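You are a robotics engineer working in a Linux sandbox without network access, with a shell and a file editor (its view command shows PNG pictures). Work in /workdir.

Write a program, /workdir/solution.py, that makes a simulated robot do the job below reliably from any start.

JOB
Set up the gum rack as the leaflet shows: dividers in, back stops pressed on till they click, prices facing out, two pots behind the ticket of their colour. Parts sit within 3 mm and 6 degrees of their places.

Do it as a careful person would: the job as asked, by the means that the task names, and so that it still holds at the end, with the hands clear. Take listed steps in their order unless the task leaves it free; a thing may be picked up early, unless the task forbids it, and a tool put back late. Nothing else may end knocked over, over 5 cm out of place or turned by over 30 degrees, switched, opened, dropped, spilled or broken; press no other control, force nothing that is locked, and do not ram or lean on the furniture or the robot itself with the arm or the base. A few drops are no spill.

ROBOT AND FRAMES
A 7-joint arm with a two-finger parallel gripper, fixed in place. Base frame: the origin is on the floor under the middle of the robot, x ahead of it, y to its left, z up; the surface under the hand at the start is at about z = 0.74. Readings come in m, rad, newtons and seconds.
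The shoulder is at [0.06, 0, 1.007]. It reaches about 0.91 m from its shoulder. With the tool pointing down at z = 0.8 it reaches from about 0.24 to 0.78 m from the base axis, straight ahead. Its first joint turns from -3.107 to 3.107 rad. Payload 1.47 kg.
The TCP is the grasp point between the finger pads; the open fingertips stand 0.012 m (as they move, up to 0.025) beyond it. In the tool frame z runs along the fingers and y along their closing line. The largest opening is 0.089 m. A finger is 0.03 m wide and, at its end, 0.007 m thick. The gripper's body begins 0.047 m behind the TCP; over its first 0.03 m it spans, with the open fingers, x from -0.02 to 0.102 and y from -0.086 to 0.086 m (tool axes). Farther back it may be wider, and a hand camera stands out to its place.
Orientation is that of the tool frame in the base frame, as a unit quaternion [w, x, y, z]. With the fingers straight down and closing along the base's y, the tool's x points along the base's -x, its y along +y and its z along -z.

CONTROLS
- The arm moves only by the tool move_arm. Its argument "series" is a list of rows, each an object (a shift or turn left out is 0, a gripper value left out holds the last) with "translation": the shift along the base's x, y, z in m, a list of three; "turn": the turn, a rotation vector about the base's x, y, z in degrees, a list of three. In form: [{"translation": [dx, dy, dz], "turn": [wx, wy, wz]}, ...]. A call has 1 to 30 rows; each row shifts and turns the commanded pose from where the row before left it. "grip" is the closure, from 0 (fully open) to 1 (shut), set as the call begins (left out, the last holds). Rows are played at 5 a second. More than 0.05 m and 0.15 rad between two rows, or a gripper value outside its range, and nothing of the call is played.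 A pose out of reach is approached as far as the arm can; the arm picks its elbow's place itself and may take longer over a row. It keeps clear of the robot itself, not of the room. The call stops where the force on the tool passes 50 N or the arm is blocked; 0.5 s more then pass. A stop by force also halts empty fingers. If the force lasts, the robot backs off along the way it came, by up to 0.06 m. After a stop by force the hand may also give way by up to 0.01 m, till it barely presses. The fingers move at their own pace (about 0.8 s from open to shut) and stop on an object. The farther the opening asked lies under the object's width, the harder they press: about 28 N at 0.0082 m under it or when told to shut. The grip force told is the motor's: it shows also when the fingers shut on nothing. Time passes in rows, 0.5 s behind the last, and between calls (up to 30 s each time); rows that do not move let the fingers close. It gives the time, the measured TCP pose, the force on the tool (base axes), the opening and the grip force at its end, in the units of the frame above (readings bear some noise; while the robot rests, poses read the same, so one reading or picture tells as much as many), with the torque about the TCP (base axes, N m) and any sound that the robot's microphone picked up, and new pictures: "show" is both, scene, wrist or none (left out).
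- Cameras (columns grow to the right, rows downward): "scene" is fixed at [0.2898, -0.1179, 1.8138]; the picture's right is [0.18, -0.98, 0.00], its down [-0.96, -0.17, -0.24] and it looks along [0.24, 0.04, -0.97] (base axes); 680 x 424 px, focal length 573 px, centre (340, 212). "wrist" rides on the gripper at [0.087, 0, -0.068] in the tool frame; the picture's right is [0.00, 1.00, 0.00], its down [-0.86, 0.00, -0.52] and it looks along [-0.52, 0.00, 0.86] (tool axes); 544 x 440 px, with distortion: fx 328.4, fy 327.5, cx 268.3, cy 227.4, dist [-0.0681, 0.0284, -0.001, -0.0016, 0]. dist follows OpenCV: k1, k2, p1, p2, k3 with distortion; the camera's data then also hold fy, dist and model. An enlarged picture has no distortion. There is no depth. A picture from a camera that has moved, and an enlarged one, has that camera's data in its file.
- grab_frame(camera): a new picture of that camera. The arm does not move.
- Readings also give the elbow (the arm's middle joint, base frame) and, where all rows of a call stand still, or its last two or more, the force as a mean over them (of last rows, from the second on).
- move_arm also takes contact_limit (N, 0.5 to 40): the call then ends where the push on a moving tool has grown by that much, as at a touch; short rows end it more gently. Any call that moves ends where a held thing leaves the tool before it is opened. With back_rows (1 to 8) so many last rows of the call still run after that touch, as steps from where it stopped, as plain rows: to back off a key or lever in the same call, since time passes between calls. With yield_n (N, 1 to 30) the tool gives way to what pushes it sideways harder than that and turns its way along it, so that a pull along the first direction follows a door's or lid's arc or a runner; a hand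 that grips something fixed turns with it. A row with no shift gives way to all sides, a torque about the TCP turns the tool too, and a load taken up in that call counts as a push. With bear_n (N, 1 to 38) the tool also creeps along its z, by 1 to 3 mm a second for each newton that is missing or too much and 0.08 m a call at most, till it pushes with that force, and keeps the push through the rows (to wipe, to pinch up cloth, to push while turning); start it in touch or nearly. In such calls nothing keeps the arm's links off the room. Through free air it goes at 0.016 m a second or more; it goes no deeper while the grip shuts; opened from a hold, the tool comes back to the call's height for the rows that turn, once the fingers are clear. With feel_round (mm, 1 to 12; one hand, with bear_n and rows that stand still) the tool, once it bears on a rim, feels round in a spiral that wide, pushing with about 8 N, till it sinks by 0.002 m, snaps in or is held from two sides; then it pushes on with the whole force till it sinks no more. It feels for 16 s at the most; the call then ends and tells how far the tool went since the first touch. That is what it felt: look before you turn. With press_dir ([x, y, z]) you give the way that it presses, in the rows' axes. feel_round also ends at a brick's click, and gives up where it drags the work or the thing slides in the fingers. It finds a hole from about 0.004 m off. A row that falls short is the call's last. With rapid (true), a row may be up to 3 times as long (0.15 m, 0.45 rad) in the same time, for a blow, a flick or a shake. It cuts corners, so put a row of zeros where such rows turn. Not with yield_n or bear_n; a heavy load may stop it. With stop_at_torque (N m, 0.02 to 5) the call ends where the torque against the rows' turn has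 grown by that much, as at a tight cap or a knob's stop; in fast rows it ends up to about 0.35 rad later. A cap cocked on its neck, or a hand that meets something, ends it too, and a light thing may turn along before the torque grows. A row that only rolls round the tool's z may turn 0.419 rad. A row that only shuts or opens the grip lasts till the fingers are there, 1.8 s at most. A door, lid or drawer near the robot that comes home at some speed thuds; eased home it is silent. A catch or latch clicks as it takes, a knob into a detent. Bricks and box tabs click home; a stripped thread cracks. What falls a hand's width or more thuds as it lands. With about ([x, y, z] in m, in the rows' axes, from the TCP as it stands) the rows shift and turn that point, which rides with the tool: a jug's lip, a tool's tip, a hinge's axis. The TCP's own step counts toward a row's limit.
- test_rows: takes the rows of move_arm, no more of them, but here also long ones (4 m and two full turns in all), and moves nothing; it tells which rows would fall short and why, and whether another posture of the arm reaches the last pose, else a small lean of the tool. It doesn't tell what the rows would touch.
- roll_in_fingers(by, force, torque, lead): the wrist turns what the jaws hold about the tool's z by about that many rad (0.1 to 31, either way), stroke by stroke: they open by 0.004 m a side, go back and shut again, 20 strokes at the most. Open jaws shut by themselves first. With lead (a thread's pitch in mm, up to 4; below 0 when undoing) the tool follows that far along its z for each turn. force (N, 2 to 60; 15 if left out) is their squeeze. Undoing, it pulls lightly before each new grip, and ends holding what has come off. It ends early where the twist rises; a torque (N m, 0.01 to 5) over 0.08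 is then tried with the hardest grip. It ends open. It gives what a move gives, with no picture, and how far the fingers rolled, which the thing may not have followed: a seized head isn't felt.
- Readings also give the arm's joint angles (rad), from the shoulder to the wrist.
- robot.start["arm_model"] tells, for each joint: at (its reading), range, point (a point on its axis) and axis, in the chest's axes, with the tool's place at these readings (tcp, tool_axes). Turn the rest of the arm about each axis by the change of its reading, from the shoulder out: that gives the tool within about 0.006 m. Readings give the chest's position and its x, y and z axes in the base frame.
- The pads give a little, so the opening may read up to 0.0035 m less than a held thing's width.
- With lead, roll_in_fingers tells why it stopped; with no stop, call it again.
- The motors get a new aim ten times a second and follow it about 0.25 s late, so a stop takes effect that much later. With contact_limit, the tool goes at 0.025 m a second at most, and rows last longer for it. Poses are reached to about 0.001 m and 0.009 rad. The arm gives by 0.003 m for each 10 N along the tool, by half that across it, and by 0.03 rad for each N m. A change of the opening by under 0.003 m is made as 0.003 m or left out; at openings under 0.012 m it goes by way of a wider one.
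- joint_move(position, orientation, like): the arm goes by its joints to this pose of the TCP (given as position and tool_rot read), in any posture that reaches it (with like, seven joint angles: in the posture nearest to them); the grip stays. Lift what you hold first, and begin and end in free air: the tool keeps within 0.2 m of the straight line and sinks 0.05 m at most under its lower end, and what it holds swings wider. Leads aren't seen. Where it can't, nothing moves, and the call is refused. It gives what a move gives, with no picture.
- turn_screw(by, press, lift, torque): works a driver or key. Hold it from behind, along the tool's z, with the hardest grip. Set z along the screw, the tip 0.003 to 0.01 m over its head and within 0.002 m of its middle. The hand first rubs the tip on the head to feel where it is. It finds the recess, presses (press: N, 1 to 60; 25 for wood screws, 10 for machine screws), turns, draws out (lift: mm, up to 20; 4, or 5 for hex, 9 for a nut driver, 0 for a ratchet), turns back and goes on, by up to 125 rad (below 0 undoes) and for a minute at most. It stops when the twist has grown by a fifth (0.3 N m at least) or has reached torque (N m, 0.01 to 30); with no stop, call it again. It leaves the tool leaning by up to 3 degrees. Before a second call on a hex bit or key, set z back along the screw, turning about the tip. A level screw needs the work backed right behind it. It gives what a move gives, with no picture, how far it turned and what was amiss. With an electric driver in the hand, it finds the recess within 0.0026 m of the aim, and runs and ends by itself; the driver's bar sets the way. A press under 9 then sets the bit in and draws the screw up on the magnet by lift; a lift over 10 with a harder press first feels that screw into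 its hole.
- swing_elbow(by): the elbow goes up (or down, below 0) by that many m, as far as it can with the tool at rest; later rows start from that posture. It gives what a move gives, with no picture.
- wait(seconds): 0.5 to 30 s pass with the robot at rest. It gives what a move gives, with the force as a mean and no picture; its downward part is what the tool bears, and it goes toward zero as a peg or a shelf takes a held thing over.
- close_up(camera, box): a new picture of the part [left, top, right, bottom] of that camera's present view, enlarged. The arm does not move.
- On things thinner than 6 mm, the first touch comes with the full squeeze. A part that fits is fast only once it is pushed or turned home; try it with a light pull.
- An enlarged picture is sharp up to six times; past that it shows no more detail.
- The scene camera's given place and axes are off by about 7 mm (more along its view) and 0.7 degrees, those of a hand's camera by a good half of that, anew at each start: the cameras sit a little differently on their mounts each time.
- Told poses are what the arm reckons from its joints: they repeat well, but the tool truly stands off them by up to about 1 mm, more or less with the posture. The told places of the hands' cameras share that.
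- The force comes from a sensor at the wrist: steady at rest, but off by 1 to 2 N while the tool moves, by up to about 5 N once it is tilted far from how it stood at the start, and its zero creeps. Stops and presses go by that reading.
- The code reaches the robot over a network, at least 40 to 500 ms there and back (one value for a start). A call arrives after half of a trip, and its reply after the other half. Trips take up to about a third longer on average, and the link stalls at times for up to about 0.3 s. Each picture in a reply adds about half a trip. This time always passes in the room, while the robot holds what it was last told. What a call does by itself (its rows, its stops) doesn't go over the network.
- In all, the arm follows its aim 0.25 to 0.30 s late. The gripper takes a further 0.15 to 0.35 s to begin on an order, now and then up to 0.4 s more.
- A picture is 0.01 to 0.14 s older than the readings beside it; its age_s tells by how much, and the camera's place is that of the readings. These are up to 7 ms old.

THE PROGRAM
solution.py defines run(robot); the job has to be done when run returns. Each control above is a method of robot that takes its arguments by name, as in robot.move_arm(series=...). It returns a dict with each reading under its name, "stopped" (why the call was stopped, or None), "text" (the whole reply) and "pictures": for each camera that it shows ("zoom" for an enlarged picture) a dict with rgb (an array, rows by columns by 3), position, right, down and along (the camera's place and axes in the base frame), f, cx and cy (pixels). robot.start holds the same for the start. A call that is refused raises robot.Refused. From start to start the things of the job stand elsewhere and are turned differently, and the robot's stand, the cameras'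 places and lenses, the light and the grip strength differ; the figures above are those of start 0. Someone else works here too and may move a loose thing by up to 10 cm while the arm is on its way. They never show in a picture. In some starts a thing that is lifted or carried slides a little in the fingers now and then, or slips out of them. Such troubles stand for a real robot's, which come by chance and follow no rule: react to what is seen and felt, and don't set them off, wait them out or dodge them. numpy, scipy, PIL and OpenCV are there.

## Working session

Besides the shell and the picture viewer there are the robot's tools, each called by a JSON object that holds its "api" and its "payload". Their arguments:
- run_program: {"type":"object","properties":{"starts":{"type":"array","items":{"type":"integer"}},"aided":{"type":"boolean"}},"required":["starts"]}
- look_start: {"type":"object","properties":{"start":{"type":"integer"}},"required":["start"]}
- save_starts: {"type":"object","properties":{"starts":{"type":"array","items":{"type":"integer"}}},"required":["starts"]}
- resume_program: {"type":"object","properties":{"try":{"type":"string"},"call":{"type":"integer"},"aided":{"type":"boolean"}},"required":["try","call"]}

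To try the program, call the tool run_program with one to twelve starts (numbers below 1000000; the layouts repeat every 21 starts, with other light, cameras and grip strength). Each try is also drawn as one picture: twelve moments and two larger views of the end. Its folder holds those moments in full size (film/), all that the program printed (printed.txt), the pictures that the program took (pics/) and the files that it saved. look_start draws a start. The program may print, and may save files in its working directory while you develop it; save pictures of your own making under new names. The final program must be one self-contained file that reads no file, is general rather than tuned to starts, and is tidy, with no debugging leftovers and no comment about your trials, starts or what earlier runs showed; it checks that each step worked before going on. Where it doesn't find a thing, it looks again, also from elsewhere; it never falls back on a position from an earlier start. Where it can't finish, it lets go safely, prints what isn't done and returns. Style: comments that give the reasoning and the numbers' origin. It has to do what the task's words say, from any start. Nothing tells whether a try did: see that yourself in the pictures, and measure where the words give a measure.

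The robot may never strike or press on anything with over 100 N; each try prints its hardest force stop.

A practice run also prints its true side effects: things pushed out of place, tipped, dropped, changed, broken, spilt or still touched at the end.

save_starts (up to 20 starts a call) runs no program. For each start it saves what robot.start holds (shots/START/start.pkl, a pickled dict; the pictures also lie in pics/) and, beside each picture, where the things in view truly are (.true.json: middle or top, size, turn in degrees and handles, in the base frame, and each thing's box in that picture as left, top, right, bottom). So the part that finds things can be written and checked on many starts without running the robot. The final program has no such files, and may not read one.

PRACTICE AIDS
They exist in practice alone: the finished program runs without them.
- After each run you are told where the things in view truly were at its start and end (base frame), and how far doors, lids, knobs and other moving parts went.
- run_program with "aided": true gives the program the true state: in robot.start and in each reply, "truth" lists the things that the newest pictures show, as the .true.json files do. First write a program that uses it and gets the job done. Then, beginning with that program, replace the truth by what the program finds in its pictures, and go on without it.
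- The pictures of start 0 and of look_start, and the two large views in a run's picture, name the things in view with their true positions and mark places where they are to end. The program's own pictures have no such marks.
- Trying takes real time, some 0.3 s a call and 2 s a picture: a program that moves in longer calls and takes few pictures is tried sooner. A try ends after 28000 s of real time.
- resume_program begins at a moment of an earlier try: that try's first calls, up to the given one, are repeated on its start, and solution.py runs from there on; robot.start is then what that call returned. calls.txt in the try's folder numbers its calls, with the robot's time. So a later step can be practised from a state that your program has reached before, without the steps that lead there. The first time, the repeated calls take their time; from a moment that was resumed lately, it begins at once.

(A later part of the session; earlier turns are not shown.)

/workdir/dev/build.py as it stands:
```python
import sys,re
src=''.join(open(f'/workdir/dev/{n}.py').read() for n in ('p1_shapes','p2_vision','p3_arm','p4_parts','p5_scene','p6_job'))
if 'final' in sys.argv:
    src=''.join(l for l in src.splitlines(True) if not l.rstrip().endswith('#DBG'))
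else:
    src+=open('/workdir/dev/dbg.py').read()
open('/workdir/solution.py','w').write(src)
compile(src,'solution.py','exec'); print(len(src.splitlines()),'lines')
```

```bash
cd /workdir && sed -n 1260,1740p solution.py
```

```text
    def filling(self, holder):
        return [piece for shape, place in self.inside[holder] for piece in moved(shape, place)]

    def in_deck(self, sought):
        """The poses of those of the sought things that have been put in."""
        return [self.frame(THE_DECK) @ place
                for shape, place in self.inside[THE_DECK] if shape is sought.shape]

    def things(self):
        """(shape, pose) of everything known."""
        return [(shape, spot @ place) for sought, spots in self.spots.items() for spot in spots
                for shape, place in [(sought.shape, np.eye(4))] + self.inside[sought]]

    def pieces(self):
        return [piece for shape, place in self.things() for piece in bodies(moved(shape, place))]

    def forget(self, kind, part):
        """Strikes a part that is being worked on from the things that stand about."""
        def is_other(shape, place):
            return shape is not kind.shape or apart(place, part) > 0.015 or tilt_of(part) > 0.3

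        for sought, spots in self.spots.items():
            spots[:] = [spot for spot in spots if is_other(sought.shape, spot)]
            self.inside[sought] = [(shape, place) for shape, place in self.inside[sought]
                                   if not spots or is_other(shape, spots[0] @ place)]

    # ---- things that stand upright

    def search(self, view, sought, near=None):
        """(score, pose) of what may be the sought thing in a view, best first."""
        plan = Plan(view, self.arm.level, None if near is None else near[:2, 3],
                    0.5 if near is None else 0.16 + sought.size)
        filling = self.filling(sought)
        for piece in filling:       # a slot may be empty, and white sides are grey in the shade
            if sought.slots or piece.colour == WHITE:
                piece.colour = OTHER
        shape, found = sought.shape + filling, []
        guesses = plan.find(shape, sought.colour, sought.size, sought.height, sought.turns)
        for score, guess in guesses + ([] if near is None else [plan.slide(shape, near, 4 * MM)]):
            # Wood and orange also show on the floor, so the table has to lie round it.
            ring = np.c_[np.cos(ALL_ROUND), np.sin(ALL_ROUND), 0 * ALL_ROUND]
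            around = view.labels_at(guess[:3, 3] + ring * (0.02 + 0.7 * sought.size))
            if ((around == TABLE).sum() < 0.2 * (around != UNSEEN).sum() or
                    any(apart(place, guess) < 0.015 for place in self.in_deck(sought))):
                continue
            place, agreement = self.refine([view], sought, guess, 4 * MM)
            # A fallen stop or pot agrees with an upright one by up to 0.6.
            if agreement > (0.4 if sought.count == 1 else 0.67):
                found.append((score + agreement, place))
        return distinct(found, 0.6 * sought.size)

    def refine(self, views, sought, guess, slack):
        """Lays a thing that stands on the table on the edges in the views."""
        guess = flat(*guess[:2, 3], self.arm.level, yaw_of(guess))
        shape, covers = sought.shape, self.filling(sought)
        if any(part in POTS.values() for part, _ in self.inside[sought]):
            shape, covers = shape + covers, []      # pots hide most of the deck, so they count
        spread = (0.01, 0.01, 0.7 * MM, 0.002, 0.002, 0.1 if len(sought.turns) > 1 else FIXED)
        return measure(views, shape, guess, spread, slack, moved(covers, guess))

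    def survey(self, everywhere=False):
        """Looks over the table from above, and to the sides while something is missing."""
        arm, views = self.arm, []
        found = {sought: [] for sought in ALL_SOUGHT}
        left = {sought: sought.count - len(self.in_deck(sought)) for sought in ALL_SOUGHT}
        side = 1 if arm.azimuth(arm.tool[:3, 3]) > 0 else -1
        for azimuth in np.array([40, 0, -40, -80, 80]) * side * DEG:
            if len(views) >= 3 and not everywhere and all(
                    sum(score > 1.3 for score, _ in found[each]) >= left[each] for each in found):
                break
            views.append(arm.go_and_look(arm.outlook(azimuth)))
            for sought in ALL_SOUGHT:
                found[sought] = distinct(found[sought] + self.search(views[-1], sought),
                                         0.6 * sought.size)
        for sought in ALL_SOUGHT:
            if found[sought] or sought.count > 1:
                self.spots[sought] = [place for _, place in found[sought][:left[sought]]]
        return views

    def visit(self, sought):
        """Goes to look at where such a thing was last seen, and surveys the table again if
        it is gone: (view, its pose now)."""
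        for sweep in range(3):
            spots = self.spots[sought]
            for spot in sorted(spots, key=lambda spot: norm(spot[:2, 3])):
                view = self.arm.view(apply(spot, (0, 0, sought.height)))
                found = [place for score, place in self.search(view, sought, spot) if score > 1.1]
                others = [other for other in spots if other is not spot]
                if found:
                    place = min(found, key=lambda place: apart(place, spot))
                    spots[:] = [place] + [other for other in others if apart(other, place) > 0.03]
                    return view, place
                if sought.count > 1:
                    spots[:] = others
            if sweep < 2:
                self.survey(everywhere=sweep > 0)
        raise Trouble(f"no {sought.name} is to be seen")

    def see(self, holder, views, least=0.5):
        """Measures the deck or a stand anew. False if it is not where it was."""
        place, agreement = self.refine(views, holder, self.frame(holder), 3 * MM)
        if agreement > least:
            self.spots[holder] = [place]
        return agreement > least

    def take_stock(self, stand):
        """Goes to see which part is in which slot of a stand."""
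        view, place = self.visit(stand)
        kinds = [A_DIVIDER] if stand is DIVIDERS else A_TICKET.values()
        self.inside[stand] = []
        for slot, kind in itertools.product(stand.slots, kinds):
            part, agreement = measure([view], kind.shape, place @ slot,
                                      (MM, MM, FIXED, 0.04, FIXED, 0.01), 3 * MM,
                                      moved(stand.shape, place))
            if agreement > 0.5 and shows_colour(view, kind, part):
                self.inside[stand].append((kind.shape, inv(place) @ part))

    def locate(self, kind):
        """Where a part of this kind waits for its turn."""
        if not is_flat(kind):
            return Goal(None, self.visit(kind.source)[1], np.eye(4))
        for _ in range(2):
            self.take_stock(kind.source)
            goals = [Goal(kind.source, place, np.eye(4))
                     for shape, place in self.inside[kind.source] if shape is kind.shape]
            if goals:
                return min(goals, key=lambda goal: norm(self.pose_of(goal)[:2, 3]))
        raise Trouble(f"no {kind.name} is in its stand")

    def confirm(self, kind, goal):
        """Looks, from two sides if need be, whether a part is at a place: its pose, or None.
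        A ticket is always seen from both, since a back in the shade can pass for a label."""
        views = []
        for side in (-1, 1):
            x, y, _ = self.pose_of(goal)[:3, :3].T
            sides = [side * y] if is_ticket(kind) else [y, -y] if side < 0 else [x, -x]
            middle = apply(self.pose_of(goal), middle_of(kind.shape))
            views.append(self.arm.view(middle, 0.26, sides))
            if goal.holder and not self.see(goal.holder, views[-1:]):
                views = [self.visit(goal.holder)[0]]
            if is_ticket(kind) and side < 0:
                continue
            # One view cannot tell a higher part from a nearer one, so the height is taken as
            # known. In a slot, so is the place of the foot; there the part can only lean.
            spread = ((MM, 0.3 * MM, 0.4 * MM, 0.05, 0.01, 0.02) if is_flat(kind) and goal.holder
                      else (2 * MM, 2 * MM, 0.4 * MM, 0.005, 0.01, 0.02))
            covers = self.pieces()
            part, agreement = measure(views, kind.shape, self.pose_of(goal), spread, 4 * MM,
                                      covers, about=self.seat(goal))
            if agreement > 0.6 and any(shows_colour(view, kind, part) for view in views):
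                return right_way_round(views, kind, part, covers) if is_ticket(kind) else part
        return None

    # ---- parts that have fallen

    def hunt(self, kind, near=None):
        """The pose of a part that may lie anyhow: near a point, or else anywhere."""
        arm = self.arm
        alike = {ORANGE} if kind is A_STOP else {kind.colour, OTHER, *FLAVOURS}
        known = [piece for piece in self.pieces() if piece.colour in alike]
        known += moved(LEAFLET, arm.leaflet)
        start = arm.tool[:3, 3] if near is None else near
        azimuths = sorted(np.arange(-80, 81, 32) * DEG, key=lambda a: abs(a - arm.azimuth(start)))
        tried = []
        for azimuth in [None] * (near is not None) + azimuths:
            view = (arm.view((*near[:2], arm.level), 0.34) if azimuth is None
                    else arm.go_and_look(arm.outlook(azimuth)))
            plan = Plan(view, arm.level + 0.015, ignoring=known)
            patches = plan.patches(kind.colour, 28 * MM if is_ticket(kind) else 6 * MM)
            for patch in sorted(patches, key=lambda patch: norm(patch - start[:2]))[:3]:
                if norm(patch - arm.shoulder[:2]) < 0.9 and sum(
                        norm(patch - other) < 0.03 for other in tried) < 2:
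                    tried.append(patch)
                    part = self.size_up(kind, np.r_[patch, plan.level], known)
                    if part is not None:
                        return part
        raise Trouble(f"no {kind.name} is to be found")

    def size_up(self, kind, centre, known):
        """The pose of a part near `centre`, from three sides; None if it is something else."""
        arm, views = self.arm, []
        for angle in arm.azimuth(centre) + np.array([0, 120, -120]) * DEG:
            with contextlib.suppress(Trouble):
                views.append(arm.view(centre, 0.27, [(np.cos(angle), np.sin(angle), 0)]))
        return self.make_out(kind, centre, known, views) if len(views) > 1 else None

    def make_out(self, kind, centre, known, views):
        level, middle, covers = self.arm.level, middle_of(kind.shape), self.pieces()
        plans = [Plan(view, level, centre[:2], 0.2, ignoring=known) for view in views]
        for plan in plans if is_ticket(kind) else ():
            plan.patches(kind.colour, 28 * MM)      # fills in the label
        fits = []
        for score, part in attitudes(plans, kind.shape, centre):
            for slack in (6 * MM, 2 * MM):
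                part, agreement = measure(views, kind.shape, part, (5 * MM,) * 3 + (0.1,) * 3,
                                          slack, covers, about=pose(apply(part, middle)))
            if heights(kind.shape, part)[0] > level - 3 * MM:
                fits.append((agreement + 0.5 * score, agreement, part))
            if len(fits) >= 10 and max(agreement for _, agreement, _ in fits) > 0.8:
                break
        _, agreement, part = max(fits, key=lambda item: item[0], default=(0, 0, None))
        if agreement < 0.55:
            return None
        # Most likely it rests on one of its faces, and on the table.
        level_part, level_agreement = measure(
            views, kind.shape, settled(kind.shape, part), (MM, MM, MM, FIXED, FIXED, 0.02), 2 * MM,
            covers, about=pose(apply(part, middle)))
        if level_agreement > max(agreement - 0.2, 0.55):
            above = heights(kind.shape, level_part)[0] - level
            part = raised(level_part, -above * (above < 3 * MM))
        return right_way_round(views, kind, part, covers) if is_ticket(kind) else part

    def bare_spots(self, near, radius):
        """A few bare places on the table, in easy reach and close to the point `near`."""
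        arm, spots = self.arm, []
        for swing in np.array([0, 30, -30, 60, -60]) * DEG:
            azimuth = np.clip(arm.azimuth(near) + swing, -1.4, 1.4)
            plan = Plan(arm.go_and_look(arm.outlook(azimuth)), arm.level, cell=4 * MM)
            bare = cv2.morphologyEx((plan.labels == TABLE).astype(np.uint8), cv2.MORPH_CLOSE,
                                    np.ones((2, 2)))
            room = cv2.distanceTransform(bare, cv2.DIST_L2, 3) * plan.cell
            rows, columns = np.nonzero(room > radius)
            places = plan.corner + np.c_[columns, rows] * plan.cell
            places = places[np.abs(norm(places - arm.shoulder[:2], axis=1) - 0.485) < 0.135]
            spots = distinct(spots + [(-norm(place - near[:2]), flat(*place, arm.level))
                                      for place in places[::3]], 0.07)
            if len(spots) >= 3:
                break
        return [place for _, place in spots[:5]]

    # ---- getting ready

    def read_leaflet(self, views):
        """Places the leaflet, and returns the lanes' flavours as it shows them."""
        arm = self.arm
        for azimuth in np.array([20, -20, 60, -60, 0]) * DEG:
            arm.leaflet, length = find_leaflet(views, arm.level)
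            orders = [read_lanes(view, arm.leaflet) for view in views if length > 0.3]
            if any(orders):
                return next(filter(None, orders))
            views = views + [arm.go_and_look(arm.outlook(azimuth))]
        raise Trouble("the leaflet cannot be read")

    def see_fingers(self):
        """Finds the camera's true place on the hand from the shut fingers, and returns the
        view. It may be 10 mm off its told place, so the fit starts from all over that range."""
        arm = self.arm
        azimuth = arm.azimuth(arm.tool[:3, 3])
        round_tips = np.vstack([grid([15], (-9, 9), (12, 22)), grid([15], (-4, 4), [26])])
        arm.grip(0)
        others = sorted(np.arange(-70, 71, 20) * DEG, key=lambda other: abs(other - azimuth))
        for turn in [azimuth] + others:
            arm.travel(arm.outlook(turn))
            view = arm.look(3, apply(arm.tool, (0.015, 0, 0.012)))
            fits = []
            for shift in grid(range(-12, 13, 4), range(-12, 13, 4), [0]):
                start = arm.mount @ pose(shift)
                tips = Sight(view, SHUT_FINGERS, lambda x, start=start: inv(start @ pose(x)))
                x = fit([tips], [3 * MM] * 3, 2.5 * MM)
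                fits.append((tips.agreement(x) - norm(x + shift), start @ pose(x)))
            agreement, mount = max(fits, key=lambda item: item[0])
            view.camera, view.blanked = view.tool @ mount, view.labels
            behind = view.labels_at(apply(view.tool, round_tips))
            if agreement > 0.9 and DARK not in behind:      # black on black would mislead
                arm.mount = mount
                arm.grip(FULL_OPENING)
                return view
        raise Trouble("the fingers cannot be made out in the hand camera")

    def calibrate(self, fingers):
        """Finds the camera's true aim, and the table's height, from the deck seen from three
        sides together with the view of the fingers. False if these do not agree."""
        arm = self.arm
        deck, mount = self.visit(THE_DECK)[1], arm.mount
        middle = deck[:3, 3]
        # Unknown: the mount, the deck, and how far the tool stands off each told pose.
        spread = [2 * MM] * 3 + [0.007] * 3 + [0.01] * 3 + [0.001, 0.001, 0.05] + [0.3 * MM] * 9
        sights = [Sight(fingers, SHUT_FINGERS, lambda x: inv(mount @ twist(x[:6])))]
        for turn, lean, distance in ((0, 10, 0.3), (-110, 0, 0.25), (110, 0, 0.25)):
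            ahead = pose(-apply(mount, (0, 0, distance)))
            options = [(abs(other - turn) * DEG,
                        hand(middle, arm.azimuth(middle) + other * DEG, lean * DEG) @ ahead)
                       for other in range(turn - 60, turn + 61, 10)]
            _, tool = easiest(options, arm.strain)
            if tool is None:
                return False
            view = arm.go_and_look(tool, 1.2, middle)

            def place(x, first=9 + 3 * len(sights), tool=view.tool):
                camera = pose(x[first:first + 3]) @ tool @ mount @ twist(x[:6])
                return inv(camera) @ deck @ twist(x[6:12])

            sights.append(Sight(view, DECK, place, moved(view.in_hand, inv(deck) @ view.tool)))
        for slack in (5 * MM, 10 * MM, 15 * MM):
            x = fit(sights, spread, slack)
            if min(sight.agreement(x) for sight in sights) > 0.7:
                arm.mount, self.spots[THE_DECK] = mount @ twist(x[:6]), [deck @ twist(x[6:12])]
                arm.level = self.frame(THE_DECK)[2, 3]
                return True
        return False


# ---------------------------------------------------------------- planning a move

MOST_LEAN = 76 * DEG            # beyond this the wrist comes down on the table
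PUSHING = Grip(np.eye(4), np.zeros(3), 0.023, 0.025, True)
NUDGING = replace(PUSHING, width=0.0, opening=0.0)
DRAGGING = replace(NUDGING)


@dataclass(eq=False)
class Pick:
    """A grip on a part that stands or lies at a pose."""
    part: np.ndarray
    grip: Grip
    cost: float = 0.0


@functools.cache
def hand_shape(opening):
    return finger_shape(opening) + HAND_BODY


def lean_cost(tool):
    """Upright is best; leaning, the camera had better be on the high side."""
    lean = lean_of(tool)
    return lean + lean ** 2 + 0.2 * (tool[2, 0] < -0.02)


class Planner:
    """Chooses how to grip a part, and where to take it with that grip. `misses` are the tool's
    poses in earlier attempts that came to nothing."""

    def __init__(self, scene, kind, part, goal, misses=()):
        self.scene, self.arm, self.kind, self.part = scene, scene.arm, kind, part
        self.goal, self.misses, self.bare = goal, misses, []
        self.clutter, self.itself = Clutter(scene.pieces()), Clutter(bodies(kind.shape))
        for name in ("pick_strain", "goal_strain", "onward_strain"):
            setattr(self, name, functools.cache(getattr(self, name)))

    def strain(self, tool, grip, load=None):
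        """Like Arm.strain, for gripping or letting go here, with the way in and out."""
        arm, load = self.arm, moved(self.kind.shape, inv(grip.tool)) if load is None else load
        shut, wide = hand_shape(grip.width + 2 * MM), hand_shape(grip.opening)
        if heights(shut, tool)[0] < arm.level + (-1.5 if grip.by_tips else 1) * MM:
            return np.inf
        way = [backed(tool, HOVER * k / 3) for k in range(4)]
        way += [raised(backed(tool), k * 0.025) for k in (1, 2, 3)]
        room = np.inf
        for shape, place in [(shut, tool)] + [(wide, place) for place in way]:
            # The hand is drawn 1.5 mm too large, except at the tips.
            place = backed(place, 0 if grip.by_tips else -2.5 * MM)
            room = min(room, self.clutter.room(shape, place) + 1.5 * MM)
            if room < 0:
                return np.inf
        return (arm.strain(tool, load) + 0.3 * arm.strain(backed(tool), [])
                + 2 * shortfall(room, 5 * MM))

    def pick_strain(self, pick):
        grip, tool = pick.grip, gripping(pick.part, pick.grip)
        if (self.itself.room(hand_shape(grip.width + 2 * MM), grip.tool) < 0
                or self.itself.room(hand_shape(grip.opening), inv(pick.part) @ tool) < 0):
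            return np.inf
        return self.strain(tool, grip) + 2 * self.tried(tool)

    def goal_strain(self, goal, grip):
        tool = self.scene.pose_of(goal) @ grip.tool
        if not goal.is_wall():
            return self.strain(tool, grip)
        if abs(grip.tool[2, 1]) < 0.9:      # one finger has to be at the part's foot
            return np.inf
        shift = PUSH_IN * self.scene.seat(goal)[:3, 1]
        grip = replace(grip, opening=grip.width + 10 * MM)
        return max(self.strain(tool, grip), self.strain(pose(shift) @ tool, grip, []))

    def tried(self, tool):
        return sum(apart(tool, miss) < 0.015 and norm(step_between(tool, miss)[3:]) < 20 * DEG
                   for miss in self.misses)

    def picks(self, part, grips):
        """Those of the grips that come from above, with the jaws not too far from level."""
        found, tools = [], np.array([grip.tool for grip in grips])
        for twin in self.kind.twins:
            for grip, tool in zip(grips, part @ twin @ tools):
                most_slope = np.sin(SLIGHT) if grip.roll else 0.75
                if -tool[2, 2] > np.cos(MOST_LEAN) and abs(tool[2, 1]) < most_slope:
                    turn = wrap(heading_of(tool) - self.arm.azimuth(tool[:3, 3]))
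                    cost = grip.cost + lean_cost(tool) * (1 + 3 * grip.by_tips) + 0.05 * abs(turn)
                    found.append(Pick(part @ twin, grip, cost))
        return found

    def straight_in(self, part):
        """(cost, pick): the easiest pick with which the part can go to its goal, or None."""
        def strain(pick):
            there = self.goal_strain(self.goal, pick.grip)
            return there if there == np.inf else there + self.pick_strain(pick)

        picks = self.picks(part, [grip for grip in self.kind.grips if grip.seats])
        return easiest([(pick.cost + lean_cost(pick.grip.tool), pick) for pick in picks], strain)

    def way_up(self, part):
        """(tool, shift, grip) for pushing the foot of a flat part that leans on something
        towards that prop, until it is steep enough to be gripped by its faces; or None."""
        along, _, up = part[:3, :3].T
        if not is_flat(self.kind) or abs(along[2]) > 0.1 or not 0.35 < up[2] < 0.95:
            return None
        foot = flat(*part[:2, 3], heights(self.kind.shape, part)[0], np.arctan2(-up[0], up[1]))
        x, y, z = apply(inv(foot), self.clutter.points).T
        ahead = (np.abs(x) < 0.02) & (y > 0) & (y < 0.05) & (z > 3 * MM) & (z < 0.04)
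        free = np.where(ahead, y - z / np.tan(STEEP * DEG) - 2 * MM, np.inf)
        if free.min() == np.inf or z[free.argmin()] < 0.018:    # over a low prop it would tip
            return None
        facing = np.eye(4) if along @ foot[:3, 0] > 0 else HALF_TURN
        steep = foot @ flat(0, free.min()) @ tipped(x=STEEP - 90) @ facing
        # The fingers, 30 mm wide, start on the ground 8 mm short of the part.
        start = (0, -0.025, finger_reach(PUSHING.opening) + MM)
        shift = (free.min() + 8 * MM) * foot[:3, 1]
        cost, tool = easiest(
            [(0, foot @ hand(start, side * np.pi / 2)) for side in (-1, 1)],
            lambda tool: np.inf if self.tried(tool) else
            max(self.strain(tool, PUSHING, []), self.strain(pose(shift) @ tool, PUSHING, [])))
        cost += 0 if tool is None else self.straight_in(steep)[0]
        return (tool, shift, PUSHING) if cost < np.inf else None

    def rests(self):
        """(cost, goals) for each attitude in which the part may be set down and gripped anew.
        Upright is best; the last resort is to lay it on open ground as it lies."""
        kind = self.kind
        size = norm(corners_of(kind.shape) - middle_of(kind.shape), axis=1).max()
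        self.bare = self.scene.bare_spots(self.part[:3, 3], size + 0.012)
        turns = [(0, np.eye(4)), (12, pose(axes=settled(kind.shape, self.part)[:3, :3]))]
        walls = []
        if is_flat(kind):
            # One that lies is leant on something. One that is the wrong way up is let fall on
            # its back, so that a ticket shows its label.
            walls = [(1, [goal for holder in (DIVIDERS, PRICES, THE_DECK)
                          for goal in leaning_places(holder, turn)])
                     for turn in (np.eye(4), HALF_TURN)]
            turns += [(6, tipped(x=-25) @ tipped(y=angle))
                      for angle in ((90, 180, 270) if is_ticket(kind) else [180])]
        else:
            # Let go from such a tilt, half of what topples them, they rock back on to their feet.
            tilt = 10 if is_pot(kind) else 20
            turns += [(0.6, tipped(x, y)) for way in (-tilt, tilt) for x, y in ((way, 0), (0, way))]
        return walls + [(cost, [Goal(None, spot @ tipped(z=yaw), resting(kind.shape, turn))
                                for spot in self.bare for yaw in range(0, 360, 30)])
                        for cost, turn in turns if self.bare]

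    def best_goal(self, grip, goals):
        """(cost, goal): the best of these places to leave the part with this grip."""
        options = []
        for goal in goals:
            place = self.scene.pose_of(goal)
            out, top = place[:2, 3] - self.arm.shoulder[:2], place[:2, 2] * (not goal.is_wall())
            if apart(place, self.part) > 0.015 or np.abs(place - self.part)[:3, 2].max() > 0.3:
                # The next grip will come from the part's top, which had better face the robot.
                options.append((0.5 * apart(place, self.part) + 0.8 * (top @ unit(out) + norm(top)),
                                goal))

        def strain(goal):
            onward = self.onward_strain(goal)
            return onward if onward == np.inf else onward + self.goal_strain(goal, grip)

        return easiest(options, strain)

    def onward_strain(self, goal):
        """The strain of getting hold of the part again there."""
        seat = self.scene.seat(goal)
        if not goal.is_wall():
            return min(2.0, max(self.arm.strain(seat @ hand((0, 0, 0.05), heading), [])
                                for heading in (0, np.pi)))
        if self.clutter.room(self.kind.shape, raised(seat @ goal.rest, 2 * MM)) < 1.5 * MM:
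            return np.inf
        steep = flat(0, -7 * MM) @ tipped(x=STEEP - ASLANT) @ pose(axes=goal.rest[:3, :3])
        return self.straight_in(seat @ steep)[0]

    def by_way_of_rest(self, held=None):
        """(pick, goal) for setting the part down in a better way; `held` if it is in hand."""
        rests = self.rests()
        best_goal = functools.cache(lambda grip, rest: self.best_goal(grip, rests[rest][1]))
        options = [(pick.cost + cost + lean_cost(goals[0].rest @ pick.grip.tool), (pick, rest))
```

```bash
cd /workdir && sed -n 1740,2230p solution.py
```

```text
        options = [(pick.cost + cost + lean_cost(goals[0].rest @ pick.grip.tool), (pick, rest))
                   for pick in ([held] if held else self.picks(self.part, self.kind.grips))
                   for rest, (cost, goals) in enumerate(rests)
                   if lean_of(goals[0].rest @ pick.grip.tool) < MOST_LEAN]

        def strain(option):
            pick, rest = option
            first = 0.0 if held else self.pick_strain(pick)
            return first if first == np.inf else first + best_goal(pick.grip, rest)[0]

        cost, option = easiest(options, strain)
        return (option[0], best_goal(option[0].grip, option[1])[1]) if option else (None, None)

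    def touching(self, tool):
        """The pose, lowered until the shut fingers meet the part."""
        while (self.itself.room(hand_shape(0.0), inv(self.part) @ tool) > MM
               and tool[2, 3] > self.arm.level):
            tool = raised(tool, -MM)
        return tool

    def slides(self, angles):
        """(cost, shift) for each free way, in these directions, to more open ground."""
        shape, found = self.kind.shape, []
        for angle, length in itertools.product(angles, (0.02, 0.04, 0.08, 0.12)):
            shift = length * np.array([np.cos(angle), np.sin(angle), 0])
            rooms = [min(self.clutter.room(shape, place, 0.03),
                         self.arm.clearance(place, shape, hand=False))
                     for place in (pose(shift * t) @ self.part for t in np.linspace(0, 1, 13))]
            if min(rooms) > min(rooms[0], 3 * MM) - MM:
                end = pose(apply(self.part, middle_of(shape)) + shift)
                onward = min((apart(end, spot) for spot in self.bare), default=1)
                tight = np.mean([shortfall(room, 0.01) for room in rooms])
                found.append((2 * shortfall(rooms[-1], 0.03) + 2 * tight + 6 * onward, shift))
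        return found

    def way_out(self, earlier):
        """(tool, shift, grip) for shifting a part that is hemmed in or too far off, or None.
        One that lies on the table is best dragged. One that leans is wedged by that, and wood
        holds better than the fingertips. The grips used `earlier` give way to the other."""
        arm, shape, part = self.arm, self.kind.shape, self.part
        middle, (low, top) = apply(part, middle_of(shape)), heights(shape, part)
        sticks = is_flat(self.kind) and (abs(part[2, 1]) < 0.95 or low > arm.level + 0.018)
        lengthwise = self.slides([np.arctan2(y, x) + turn for x, y, z in part[:3, :3].T
                                  for turn in (0, np.pi) if abs(z) < 0.7])
        any_way, options = lengthwise + self.slides(ALL_ROUND), []
        for along, turn, lean in itertools.product((0, -50, 50) if self.kind is A_DIVIDER else [0],
                                                   range(-90, 91, 15), range(0, 46, 15)):
            spot = middle + along * MM * part[:3, 0]
            tool = hand((*spot[:2], top), arm.azimuth(spot) + turn * DEG, lean * DEG)
            tool = self.touching(backed(tool, finger_reach(0) + 0.02))
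            # Pressed high up, a part that leans would tip over its prop.
            high = apply(tool, (0, 0, finger_reach(0)))[2] - spot[2]
            cost = (lean + 0.1 * abs(turn)) * DEG + 5 * MM * abs(along) + 100 * high + 2 * sticks
            options += [(cost + more, (tool, shift, DRAGGING)) for more, shift in any_way]
        for (cost, shift), tips, turn in itertools.product(
                lengthwise, np.arange(low + MM, top - 2 * MM, 6 * MM), range(4)):
            # The fingers, up to 30 mm across, come down 7 mm or more behind the part.
            behind = ((middle - apply(part, corners_of(shape))) @ unit(shift)).max() + 22 * MM
            tool = hand((*(middle - behind * unit(shift))[:2], tips + finger_reach(0)),
                        np.arctan2(shift[1], shift[0]) + turn * np.pi / 2)
            options.append((cost + 30 * (tips - low) + 2 * (not sticks),
                            (tool, shift + 11 * MM * unit(shift), NUDGING)))

        def strain(option):
            tool, shift, grip = option
            worst = 0.0
            for share in np.linspace(1, 0, int(norm(shift) / 0.015) + 2):
                if worst < np.inf:
                    worst = max(worst, self.strain(pose(shift * share) @ tool, grip, []))
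            return worst + 2 * self.tried(tool)

        return easiest([(cost + 1.5 * earlier.count(option[2]), option)
                        for cost, option in options], strain)[1]


# ---------------------------------------------------------------- the job

class Job:
    """Takes the parts and puts them in, one by one."""

    def __init__(self, robot):
        self.arm = Arm(robot)
        self.scene = Scene(self.arm)
        self.kind = None            # of the part that is being worked on
        self.goal = None            # its place in the rack
        self.misses = []            # the tool's poses in attempts since it was last in hand
        self.shoves = []            # the grips with which it has been shifted
        self.traces = []            # goals at which it may be, the likeliest first
        self.last = None            # its last known pose, once it has been handled
        self.grip = None            # while it is held
        self.held = None            # its pose in the tool frame, as last measured ...
        self.anchor = None          # ... and as the pads hold it, by all that is known

    def hold(self, held):
        self.held, self.arm.load = held, moved(self.kind.shape, held)

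    # ---- taking a part

    def approach(self, tool):
        if not self.arm.creep(tool):
            self.arm.follow([backed(self.arm.tool, 0.02)])
            raise Trouble("the hand met something on its way down")

    def take(self, pick):
        arm, kind, grip = self.arm, self.kind, pick.grip
        arm.grip(grip.opening)
        hover = backed(gripping(pick.part, grip))
        arm.travel(hover)
        self.misses.append(gripping(pick.part, grip))
        self.approach(hover)
        foot = (*apply(pick.part, grip.pinch)[:2], heights(kind.shape, pick.part)[0])
        rocks = is_flat(kind) and abs(pick.part[2, 1]) < 0.2
        spread = (2 * MM, 2 * MM, 0.4 * MM, 0.03 if rocks else 0.002, 0.002, 0.05)
        part, agreement = measure([arm.look()], kind.shape, pick.part, spread, 4 * MM,
                                  self.scene.pieces(), about=hand(foot, heading_of(hover)))
        if agreement < 0.55:
            raise Trouble(f"the {kind.name} is not where it was")
        goal = gripping(part, grip)
        arm.follow([backed(goal)])
        if not grip.by_tips:
            self.approach(goal)
        elif not arm.creep(goal, 3 * MM):       # the ground may be felt a little early
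            goal = raised(goal, np.clip(arm.tool[2, 3] + MM - goal[2, 3], 0, 3 * MM))
        if np.abs(step_between(arm.tool, goal) / GRID).max() > 0.7:
            arm.creep(goal)
        if np.abs(step_between(arm.tool, goal) / GRID).max() > 3:
            raise Trouble(f"the hand does not get to the {kind.name}")
        self.traces, self.last = [Goal(None, flat(*foot), pose(-np.array(foot)) @ part)], part
        # The tips move outwards as they close, so near the ground they close no more than needed.
        arm.grip(grip.width - 10 * MM if grip.by_tips else 0)
        if not -4 * MM < arm.opening - grip.width < 2.5 * MM or arm.opening < 2 * MM:
            self.let_go(grip.opening)
            raise Trouble(f"the fingers did not close on the {kind.name}")
        # The pads centre the part and turn it flat; along them it stays as it stood.
        pads = pose(apply(inv(grip.tool), grip.pinch))
        off = untwist(inv(pads) @ inv(arm.tool) @ part @ grip.tool @ pads)
        self.grip, arm.load_width = grip, grip.width
        self.anchor = pads @ twist(off * (1, 0, 1, 0, 1, 0)) @ inv(pads) @ inv(grip.tool)
        self.hold(self.anchor)
        self.lift()
        arm.headroom, self.misses = HEADROOM, []

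    def lift(self):
        """Draws the part out gently, lest the deck or a stand come up with it. A touch is
        also reported where a push ends, so only a pull counts."""
        arm = self.arm
        goal = arm.within_reach(raised(arm.tool, 0.02), 2 * MM)
        for _ in range(4):
            free = arm.creep(goal)
            if free:
                return
            if arm.force[2] < -TOUCH:
                break
        self.let_go()
        raise Trouble(f"the {self.kind.name} is stuck")

    def let_go(self, opening=None):
        arm = self.arm
        self.grip, arm.load = None, []
        arm.grip(arm.opening + WIDER * MM if opening is None else opening)
        arm.follow([backed(arm.tool)], 0.012)
        arm.follow([arm.aloft(arm.tool)])
        arm.grip(FULL_OPENING)

    # ---- putting it in

    def foot(self, goal):
        """The frame at the held part's foot, which is to meet the goal's seat."""
        return self.arm.tool @ self.held @ inv(goal.rest)

    def height(self, goal):
        return self.foot(goal)[2, 3] - self.scene.seat(goal)[2, 3]

    def over(self, goal, height):
        """The tool's pose with the part this high over its goal."""
        return raised(self.scene.pose_of(goal), height) @ inv(self.held)

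    def held_pose(self, views):
        """(pose, agreement) of the part in the fingers. The pads hold it centred and flat, but
        it can slide and tip between them. One camera hardly tells depth, so the depth that
        is known is kept until the picture speaks against it."""
        kind, tool, covers = self.kind, self.arm.tool, self.scene.pieces()
        start = tool @ self.anchor
        about = pose(apply(start, self.grip.pinch), hand((0, 0, 0), heading_of(tool))[:3, :3])

        def fitted(guess, spread=(MM, 0.3 * MM, 0.4 * MM, 0.002, 0.006, 0.005), slack=2 * MM):
            return measure(views, kind.shape, guess, spread, slack, covers, about,
                           swell=0.15 * MM * is_flat(kind))

        part, agreement = fitted(start)
        shift = untwist(inv(about) @ part @ inv(start) @ about)
        in_place = (np.abs(shift[::2]) < (1.5 * MM, 1.5 * MM, 0.025)).all()
        if in_place and agreement > 0.85:
            return part, agreement
        # Things slide down rather than sideways, and slide or tip a little rather than far.
        best = agreement + 0.06 if in_place else 0.0
        changes = [(slide, 0) for slide in (0, 4, 8, 12, 16)]
        changes += [(4, side * tip) for tip in range(6, 91, 6) for side in (-1, 1)]
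        for slide, tip in changes:
            if tip and best > 0.75:
                break
            guess = about @ flat(0, 0, slide * MM) @ tipped(y=tip) @ inv(about) @ start
            slid, _ = fitted(guess, (MM, FIXED, 5 * MM, FIXED, 0.04, FIXED), (4 if tip else 3) * MM)
            other, its_agreement = fitted(slid)
            if its_agreement > max(best, 0.7 if tip else 0.55):
                best, self.anchor = its_agreement + 0.02, inv(tool) @ slid
                part, agreement = other, its_agreement
        return part, agreement

    def see_held(self, goal):
        """Measures the part in the fingers. Returns the views, or None if it is not made out."""
        arm = self.arm
        if self.grip.by_tips:       # held like that, it cannot slide without falling
            return None
        aim = apply(self.foot(goal), (0, 0, 0.02)) + 0.025 * arm.tool[:3, 0]
        views = [arm.look(), arm.look(3, aim)]
        for view in views:
            view.in_hand = finger_shape(arm.opening)
        part, agreement = self.held_pose(views)
        if agreement < 0.55:
            arm.play([STILL])       # the opening tells whether it is still there
            return None
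        self.hold(inv(arm.tool) @ part)
        for view in views:
            view.in_hand += arm.load
        return views

    def carry(self, goal):
        """Carries the part high over its goal, following the holder if that has been moved."""
        for _ in range(4):
            planned = self.over(goal, 0)
            self.arm.travel(planned)
            views = self.see_held(goal)
            if norm(step_between(planned, self.over(goal, 0))[3:]) > 12 * DEG:
                raise Trouble(f"the {self.kind.name} has tipped in the fingers")
            if goal.fit is None:
                return
            if views is None:
                raise Trouble(f"the {self.kind.name} cannot be made out in the fingers")
            if not self.scene.see(goal.holder, views[:1]):
                self.scene.visit(goal.holder)
            elif apart(planned, self.over(goal, 0)) < 8 * MM:
                return
        raise Trouble(f"the {goal.holder.name} cannot be made out under the hand")

    def line_up(self, goal, seat):
        """Steps the arm on its grid until the part's marks are over their places. Tilting
        by one step moves the part's foot by about half a millimetre, which fills the gaps."""
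        arm, play = self.arm, np.array(goal.fit.play) * MM
        marks = np.array(goal.fit.marks) * MM
        marks = np.vstack([marks, marks + (0, 0, 12 * MM)])
        near = np.insert(list(itertools.product((-1, 0, 1), repeat=5)), 2, 0, axis=1)
        for _ in range(8):
            exact = step_between(arm.tool, seat @ goal.rest @ inv(self.held)) * (1, 1, 0, 1, 1, 1)
            steps = np.vstack([STILL, (np.round(exact / GRID) + near) * GRID])
            points = apply(self.foot(goal), marks)
            levers = points - arm.tool[:3, 3]
            after = points + steps[:, None, :3] + np.cross(steps[:, None, 3:], levers)
            miss = np.abs(apply(inv(seat), after) - marks)[..., :2] / play
            costs = miss.max(axis=(1, 2)) + 5 * norm(steps[:, 3:] - exact[3:], axis=1)
            if costs[0] < max(0.45, costs.min() + 0.1):
                return
            arm.follow([stepped(arm.tool, steps[costs.argmin()])])

    def lower(self, goal, depth):
        """Lowers the part until it touches, slowly where a touch is to be expected."""
        for height, pace in ((depth - 3 * MM, 1.5 * MM), (4 * MM, 4 * MM), (-8 * MM, 1.5 * MM)):
            if not self.arm.creep(raised(self.arm.tool, height - self.height(goal)), pace):
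                break

    def press(self):
        """Presses a back stop on, no harder than it takes to make it click. The arm gives
        outwards by a third of what it gives upwards, so for a straight push it aims inwards."""
        arm = self.arm
        way = unit(arm.drawn_in(pose((*arm.tool[:2, 3], -1)), 0.3)[:3, 3] - (*arm.tool[:2, 3], 0))
        for force in (12, 20, 28, 34, 38, 38):
            arm.play([STILL] * 5, bear_n=force, press_dir=way.tolist())
            if self.clicked():
                return

    def clicked(self):
        return self.kind is A_STOP and "snap" in self.arm.sounds

    def insert(self, goal):
        """Puts the part into the deck. Where it catches it is measured afresh, and then felt in."""
        arm, depth = self.arm, goal.fit.depth * MM
        for attempt, aside in enumerate(np.array([0, 0, 0.9, -0.9, 0]) * MM):
            self.carry(goal)
            free = arm.creep(self.over(goal, depth + 4 * MM))
            views = self.see_held(goal)
            if (free and views and self.scene.see(goal.holder, views, 0.4)
                    and self.height(goal) > depth + 2 * MM):
                self.line_up(goal, self.scene.seat(goal) @ flat(0, aside))
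                self.lower(goal, depth)
                caught = self.height(goal) - depth
                if caught > -4 * MM and not is_pot(self.kind):
                    if caught < 6 * MM:     # it stands on the rim, which tells how deep it is held
                        self.anchor = inv(arm.tool) @ raised(arm.tool @ self.held, -caught)
                        self.hold(self.anchor)
                    if attempt:
                        arm.play([STILL] * 5, bear_n=8, feel_round=3, press_dir=[0, 0, -1])
                if self.kind is A_STOP:
                    if self.height(goal) < depth - 2 * MM:
                        self.press()
                elif self.height(goal) < 8 * MM:
                    return
            if self.clicked():
                return
            self.lift()
        raise Trouble(f"the {self.kind.name} does not go in")

    def put(self, goal):
        arm = self.arm
        self.traces = [goal] + self.traces[-1:]
        if goal.fit is None:
            self.carry(goal)
            if arm.creep(self.over(goal, 0.02)):
                self.see_held(goal)
                self.lower(goal, 0.012)
        else:
            self.insert(goal)
        self.traces, self.last = [goal], arm.tool @ self.held
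        arm.headroom = max(HEADROOM, heights(self.kind.shape, self.last)[1] - arm.level + 0.012)
        if goal.is_wall():
            self.stand_up(goal)
        else:
            self.let_go()

    def stand_up(self, goal):
        """Drops the flat part against its wall, and pushes its foot in with the lower finger."""
        arm, inwards = self.arm, self.scene.seat(goal)[:3, 1]
        end = pose(PUSH_IN * inwards) @ self.over(goal, 0)
        self.grip, arm.load = None, []
        arm.grip(arm.opening + 10 * MM)
        arm.rub(step_between(arm.tool, end), 3)     # off the table it would ride over the foot
        self.let_go(arm.opening)

    def shove(self, part, tool, shift, grip):
        """Moves a part without gripping it: pushes it along the ground, or drags it with the
        shut fingertips pressed lightly on it."""
        arm = self.arm
        arm.grip(grip.opening)
        arm.travel(tool)
        self.misses.append(tool)
        self.shoves.append(grip)
        self.approach(raised(tool, 0.012))
        self.traces, self.last = [], pose(shift) @ part
        touched = not arm.creep(raised(tool, -(15 if grip is DRAGGING else 2) * MM), 1.5 * MM)
        if grip is not DRAGGING:
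            arm.follow([raised(arm.tool, 2 * MM * touched)])
            arm.creep(pose(shift) @ raised(tool, arm.tool[2, 3] - tool[2, 3]), 2 * MM)
            arm.follow([pose(-5 * MM * unit(shift)) @ arm.tool], 2 * MM)
        elif touched:
            # A part that leans sinks as it slides off its prop, so the start is slow.
            first = unit(shift) * 20 * MM
            arm.rub(first, 5, 0.7 * MM)
            arm.rub(shift - first, 4)
        arm.follow([raised(arm.tool, 0.01)], 3 * MM)
        arm.follow([arm.aloft(arm.tool)])
        arm.grip(FULL_OPENING)

    def set_aside(self):
        """Frees the hand by setting the held part down at a safe place."""
        part, grip = self.arm.tool @ self.held, replace(self.grip, tool=inv(self.held))
        _, goal = Planner(self.scene, self.kind, part, self.goal).by_way_of_rest(Pick(part, grip))
        if goal is None:
            raise Trouble(f"there is no place to set the {self.kind.name} down")
        self.put(goal)

    def note_slip(self):
        """A part that falls at a place where it was meant to be may well have landed there.
        It may also stand higher than anything else, up to a divider's length."""
        self.last = self.arm.tool @ self.held
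        self.traces = [goal for goal in self.traces
                       if apart(self.scene.pose_of(goal), self.last) < 0.03]
        self.arm.headroom = 0.18
        self.let_go()

    # ---- a step

    def find(self):
        """The pose of the part that is being worked on, or else of a fresh one."""
        scene, kind, part = self.scene, self.kind, None
        if self.last is None:
            with contextlib.suppress(Trouble):
                goal = scene.locate(kind)
                part = scene.pose_of(goal)
                scene.forget(kind, part)
                part = scene.confirm(kind, goal) if is_ticket(kind) else part
        for goal in self.traces:
            if part is None and tilt_of(scene.pose_of(goal)) < SLIGHT:
                part = scene.confirm(kind, goal)
        if part is None:
            part = scene.hunt(kind, None if self.last is None else self.last[:3, 3])
            self.traces, self.last = [], part
        scene.forget(kind, part)
        self.arm.headroom = max(HEADROOM, heights(kind.shape, part)[1] - self.arm.level + 0.012)
        return part

    def is_seated(self, part, goal):
        """The job allows 3 mm and 6 degrees; 0.6 mm is left for the error of measuring."""
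        marks = np.array(goal.fit.marks) * MM
        places = apply(self.scene.seat(goal), marks)
        miss = min(norm(apply(part @ twin, marks) - places, axis=1).max()
                   for twin in self.kind.twins)
        return miss < 2.4 * MM and tilt_of(part) < 6 * DEG

    def advance(self, part):
        """Puts the part in, or else does what brings that nearer."""
        planner = Planner(self.scene, self.kind, part, self.goal, self.misses)
        pick, target = planner.straight_in(part)[1], self.goal
        if pick is None:
            if push := planner.way_up(part):
                return self.shove(part, *push)
            pick, target = planner.by_way_of_rest()
        # After three attempts in vain, a fallen part is shifted for a fresh start.
        if pick is None or self.last is not None and len(self.misses) % 4 == 3:
            if push := planner.way_out(self.shoves):
                return self.shove(part, *push)
        if pick is None:
            raise Trouble(f"there is no way to move the {self.kind.name}")
        if target.is_wall():
            self.scene.visit(target.holder)
        self.take(pick)
        self.put(target)

    def fit_part(self, kind, goal, check=False):
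        """Works on one part until it is seen in its place. With `check` it should be there."""
        arm, scene, reason = self.arm, self.scene, "it does not stay in its place"
        self.kind, self.goal, self.traces, self.last = kind, goal, [], None
        self.misses, self.shoves, arm.sounds = [], [], ""
        if check:
            self.traces, self.last = [goal], scene.pose_of(goal)
            scene.forget(kind, self.last)
        for _ in range(20):
            try:
                if self.grip and self.clicked():
                    self.let_go()
                if self.grip:
                    self.set_aside()
                part = scene.pose_of(goal) if self.clicked() else self.find()
                if self.clicked() if kind is A_STOP else self.is_seated(part, goal):
                    scene.inside[THE_DECK].append((kind.shape, inv(scene.frame(THE_DECK)) @ part))
                    return
                self.advance(part)
            except Slipped:
                self.note_slip()
            except (Trouble, arm.robot.Refused) as trouble:
                reason = trouble
        raise Trouble(reason)

    def get_ready(self):
        """Calibrates the camera, finds everything, and returns the leaflet's steps."""
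        arm, scene = self.arm, self.scene
        arm.sit_up(arm.outlook(arm.azimuth(arm.tool[:3, 3])))
        fingers = scene.see_fingers()
        lanes = scene.read_leaflet(scene.survey())
        if not any(scene.calibrate(fingers) for _ in range(3)):
            raise Trouble("the camera cannot be calibrated on the deck")
        return steps_for(lanes)

    def give_up(self):
        """Leaves the hand empty and clear of everything."""
        arm = self.arm
        for _ in range(2):
            with contextlib.suppress(Trouble, arm.robot.Refused):
                if self.grip:
                    self.set_aside()
        if self.grip:       # then it is lowered where it is, until it touches
            lowest = heights(self.kind.shape, arm.tool @ self.held)[0]
            with contextlib.suppress(Slipped):
                arm.creep(raised(arm.tool, arm.level - lowest))
            self.let_go()
        arm.follow([arm.aloft(arm.tool)])


def run(robot):
    job, to_do = Job(robot), None
    try:
        steps = job.get_ready()
        # What merely stands in the deck can be nudged by later parts, so it is checked again.
        to_do = [(kind, goal, False) for kind, goal in steps]
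        to_do += [(kind, goal, True) for kind, goal in steps if is_ticket(kind) or is_pot(kind)]
        while to_do:
            job.fit_part(*to_do[0])
            del to_do[0]
        print("The rack is set up.")
    except (Trouble, robot.Refused) as trouble:
        job.give_up()
        names = [kind.name for kind, _, check in to_do or () if check == to_do[0][2]]
        print(f"Not done: {', '.join(names) or 'the whole rack'} ({trouble}).")
```

```bash
cd /workdir/dev && grep -n "A fallen stop or pot agrees" *.py && sed -i 's/# A fallen stop or pot agrees with an upright one by up to 0.6./# A fallen stop or pot shares up to 0.6 of an upright one'"'"'s outline, so ask more./' p5_scene.py && python3 build.py final && cd .. && grep -n "A fallen stop" solution.py && awk 'length>100' solution.py | wc -l && python3 -m py_compile solution.py && mkdir -p dev/old/v025 && cp dev/p*.py solution.py dev/old/v025/ && md5sum solution.py
```

```text
final_check.py:1293:            # A fallen stop or pot agrees with an upright one by up to 0.6.
p5_scene.py:71:            # A fallen stop or pot agrees with an upright one by up to 0.6.
2230 lines
1306:            # A fallen stop or pot shares up to 0.6 of an upright one's outline, so ask more.
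0
f0856ea916094d8cb522ce2f4c945d0e  solution.py
```

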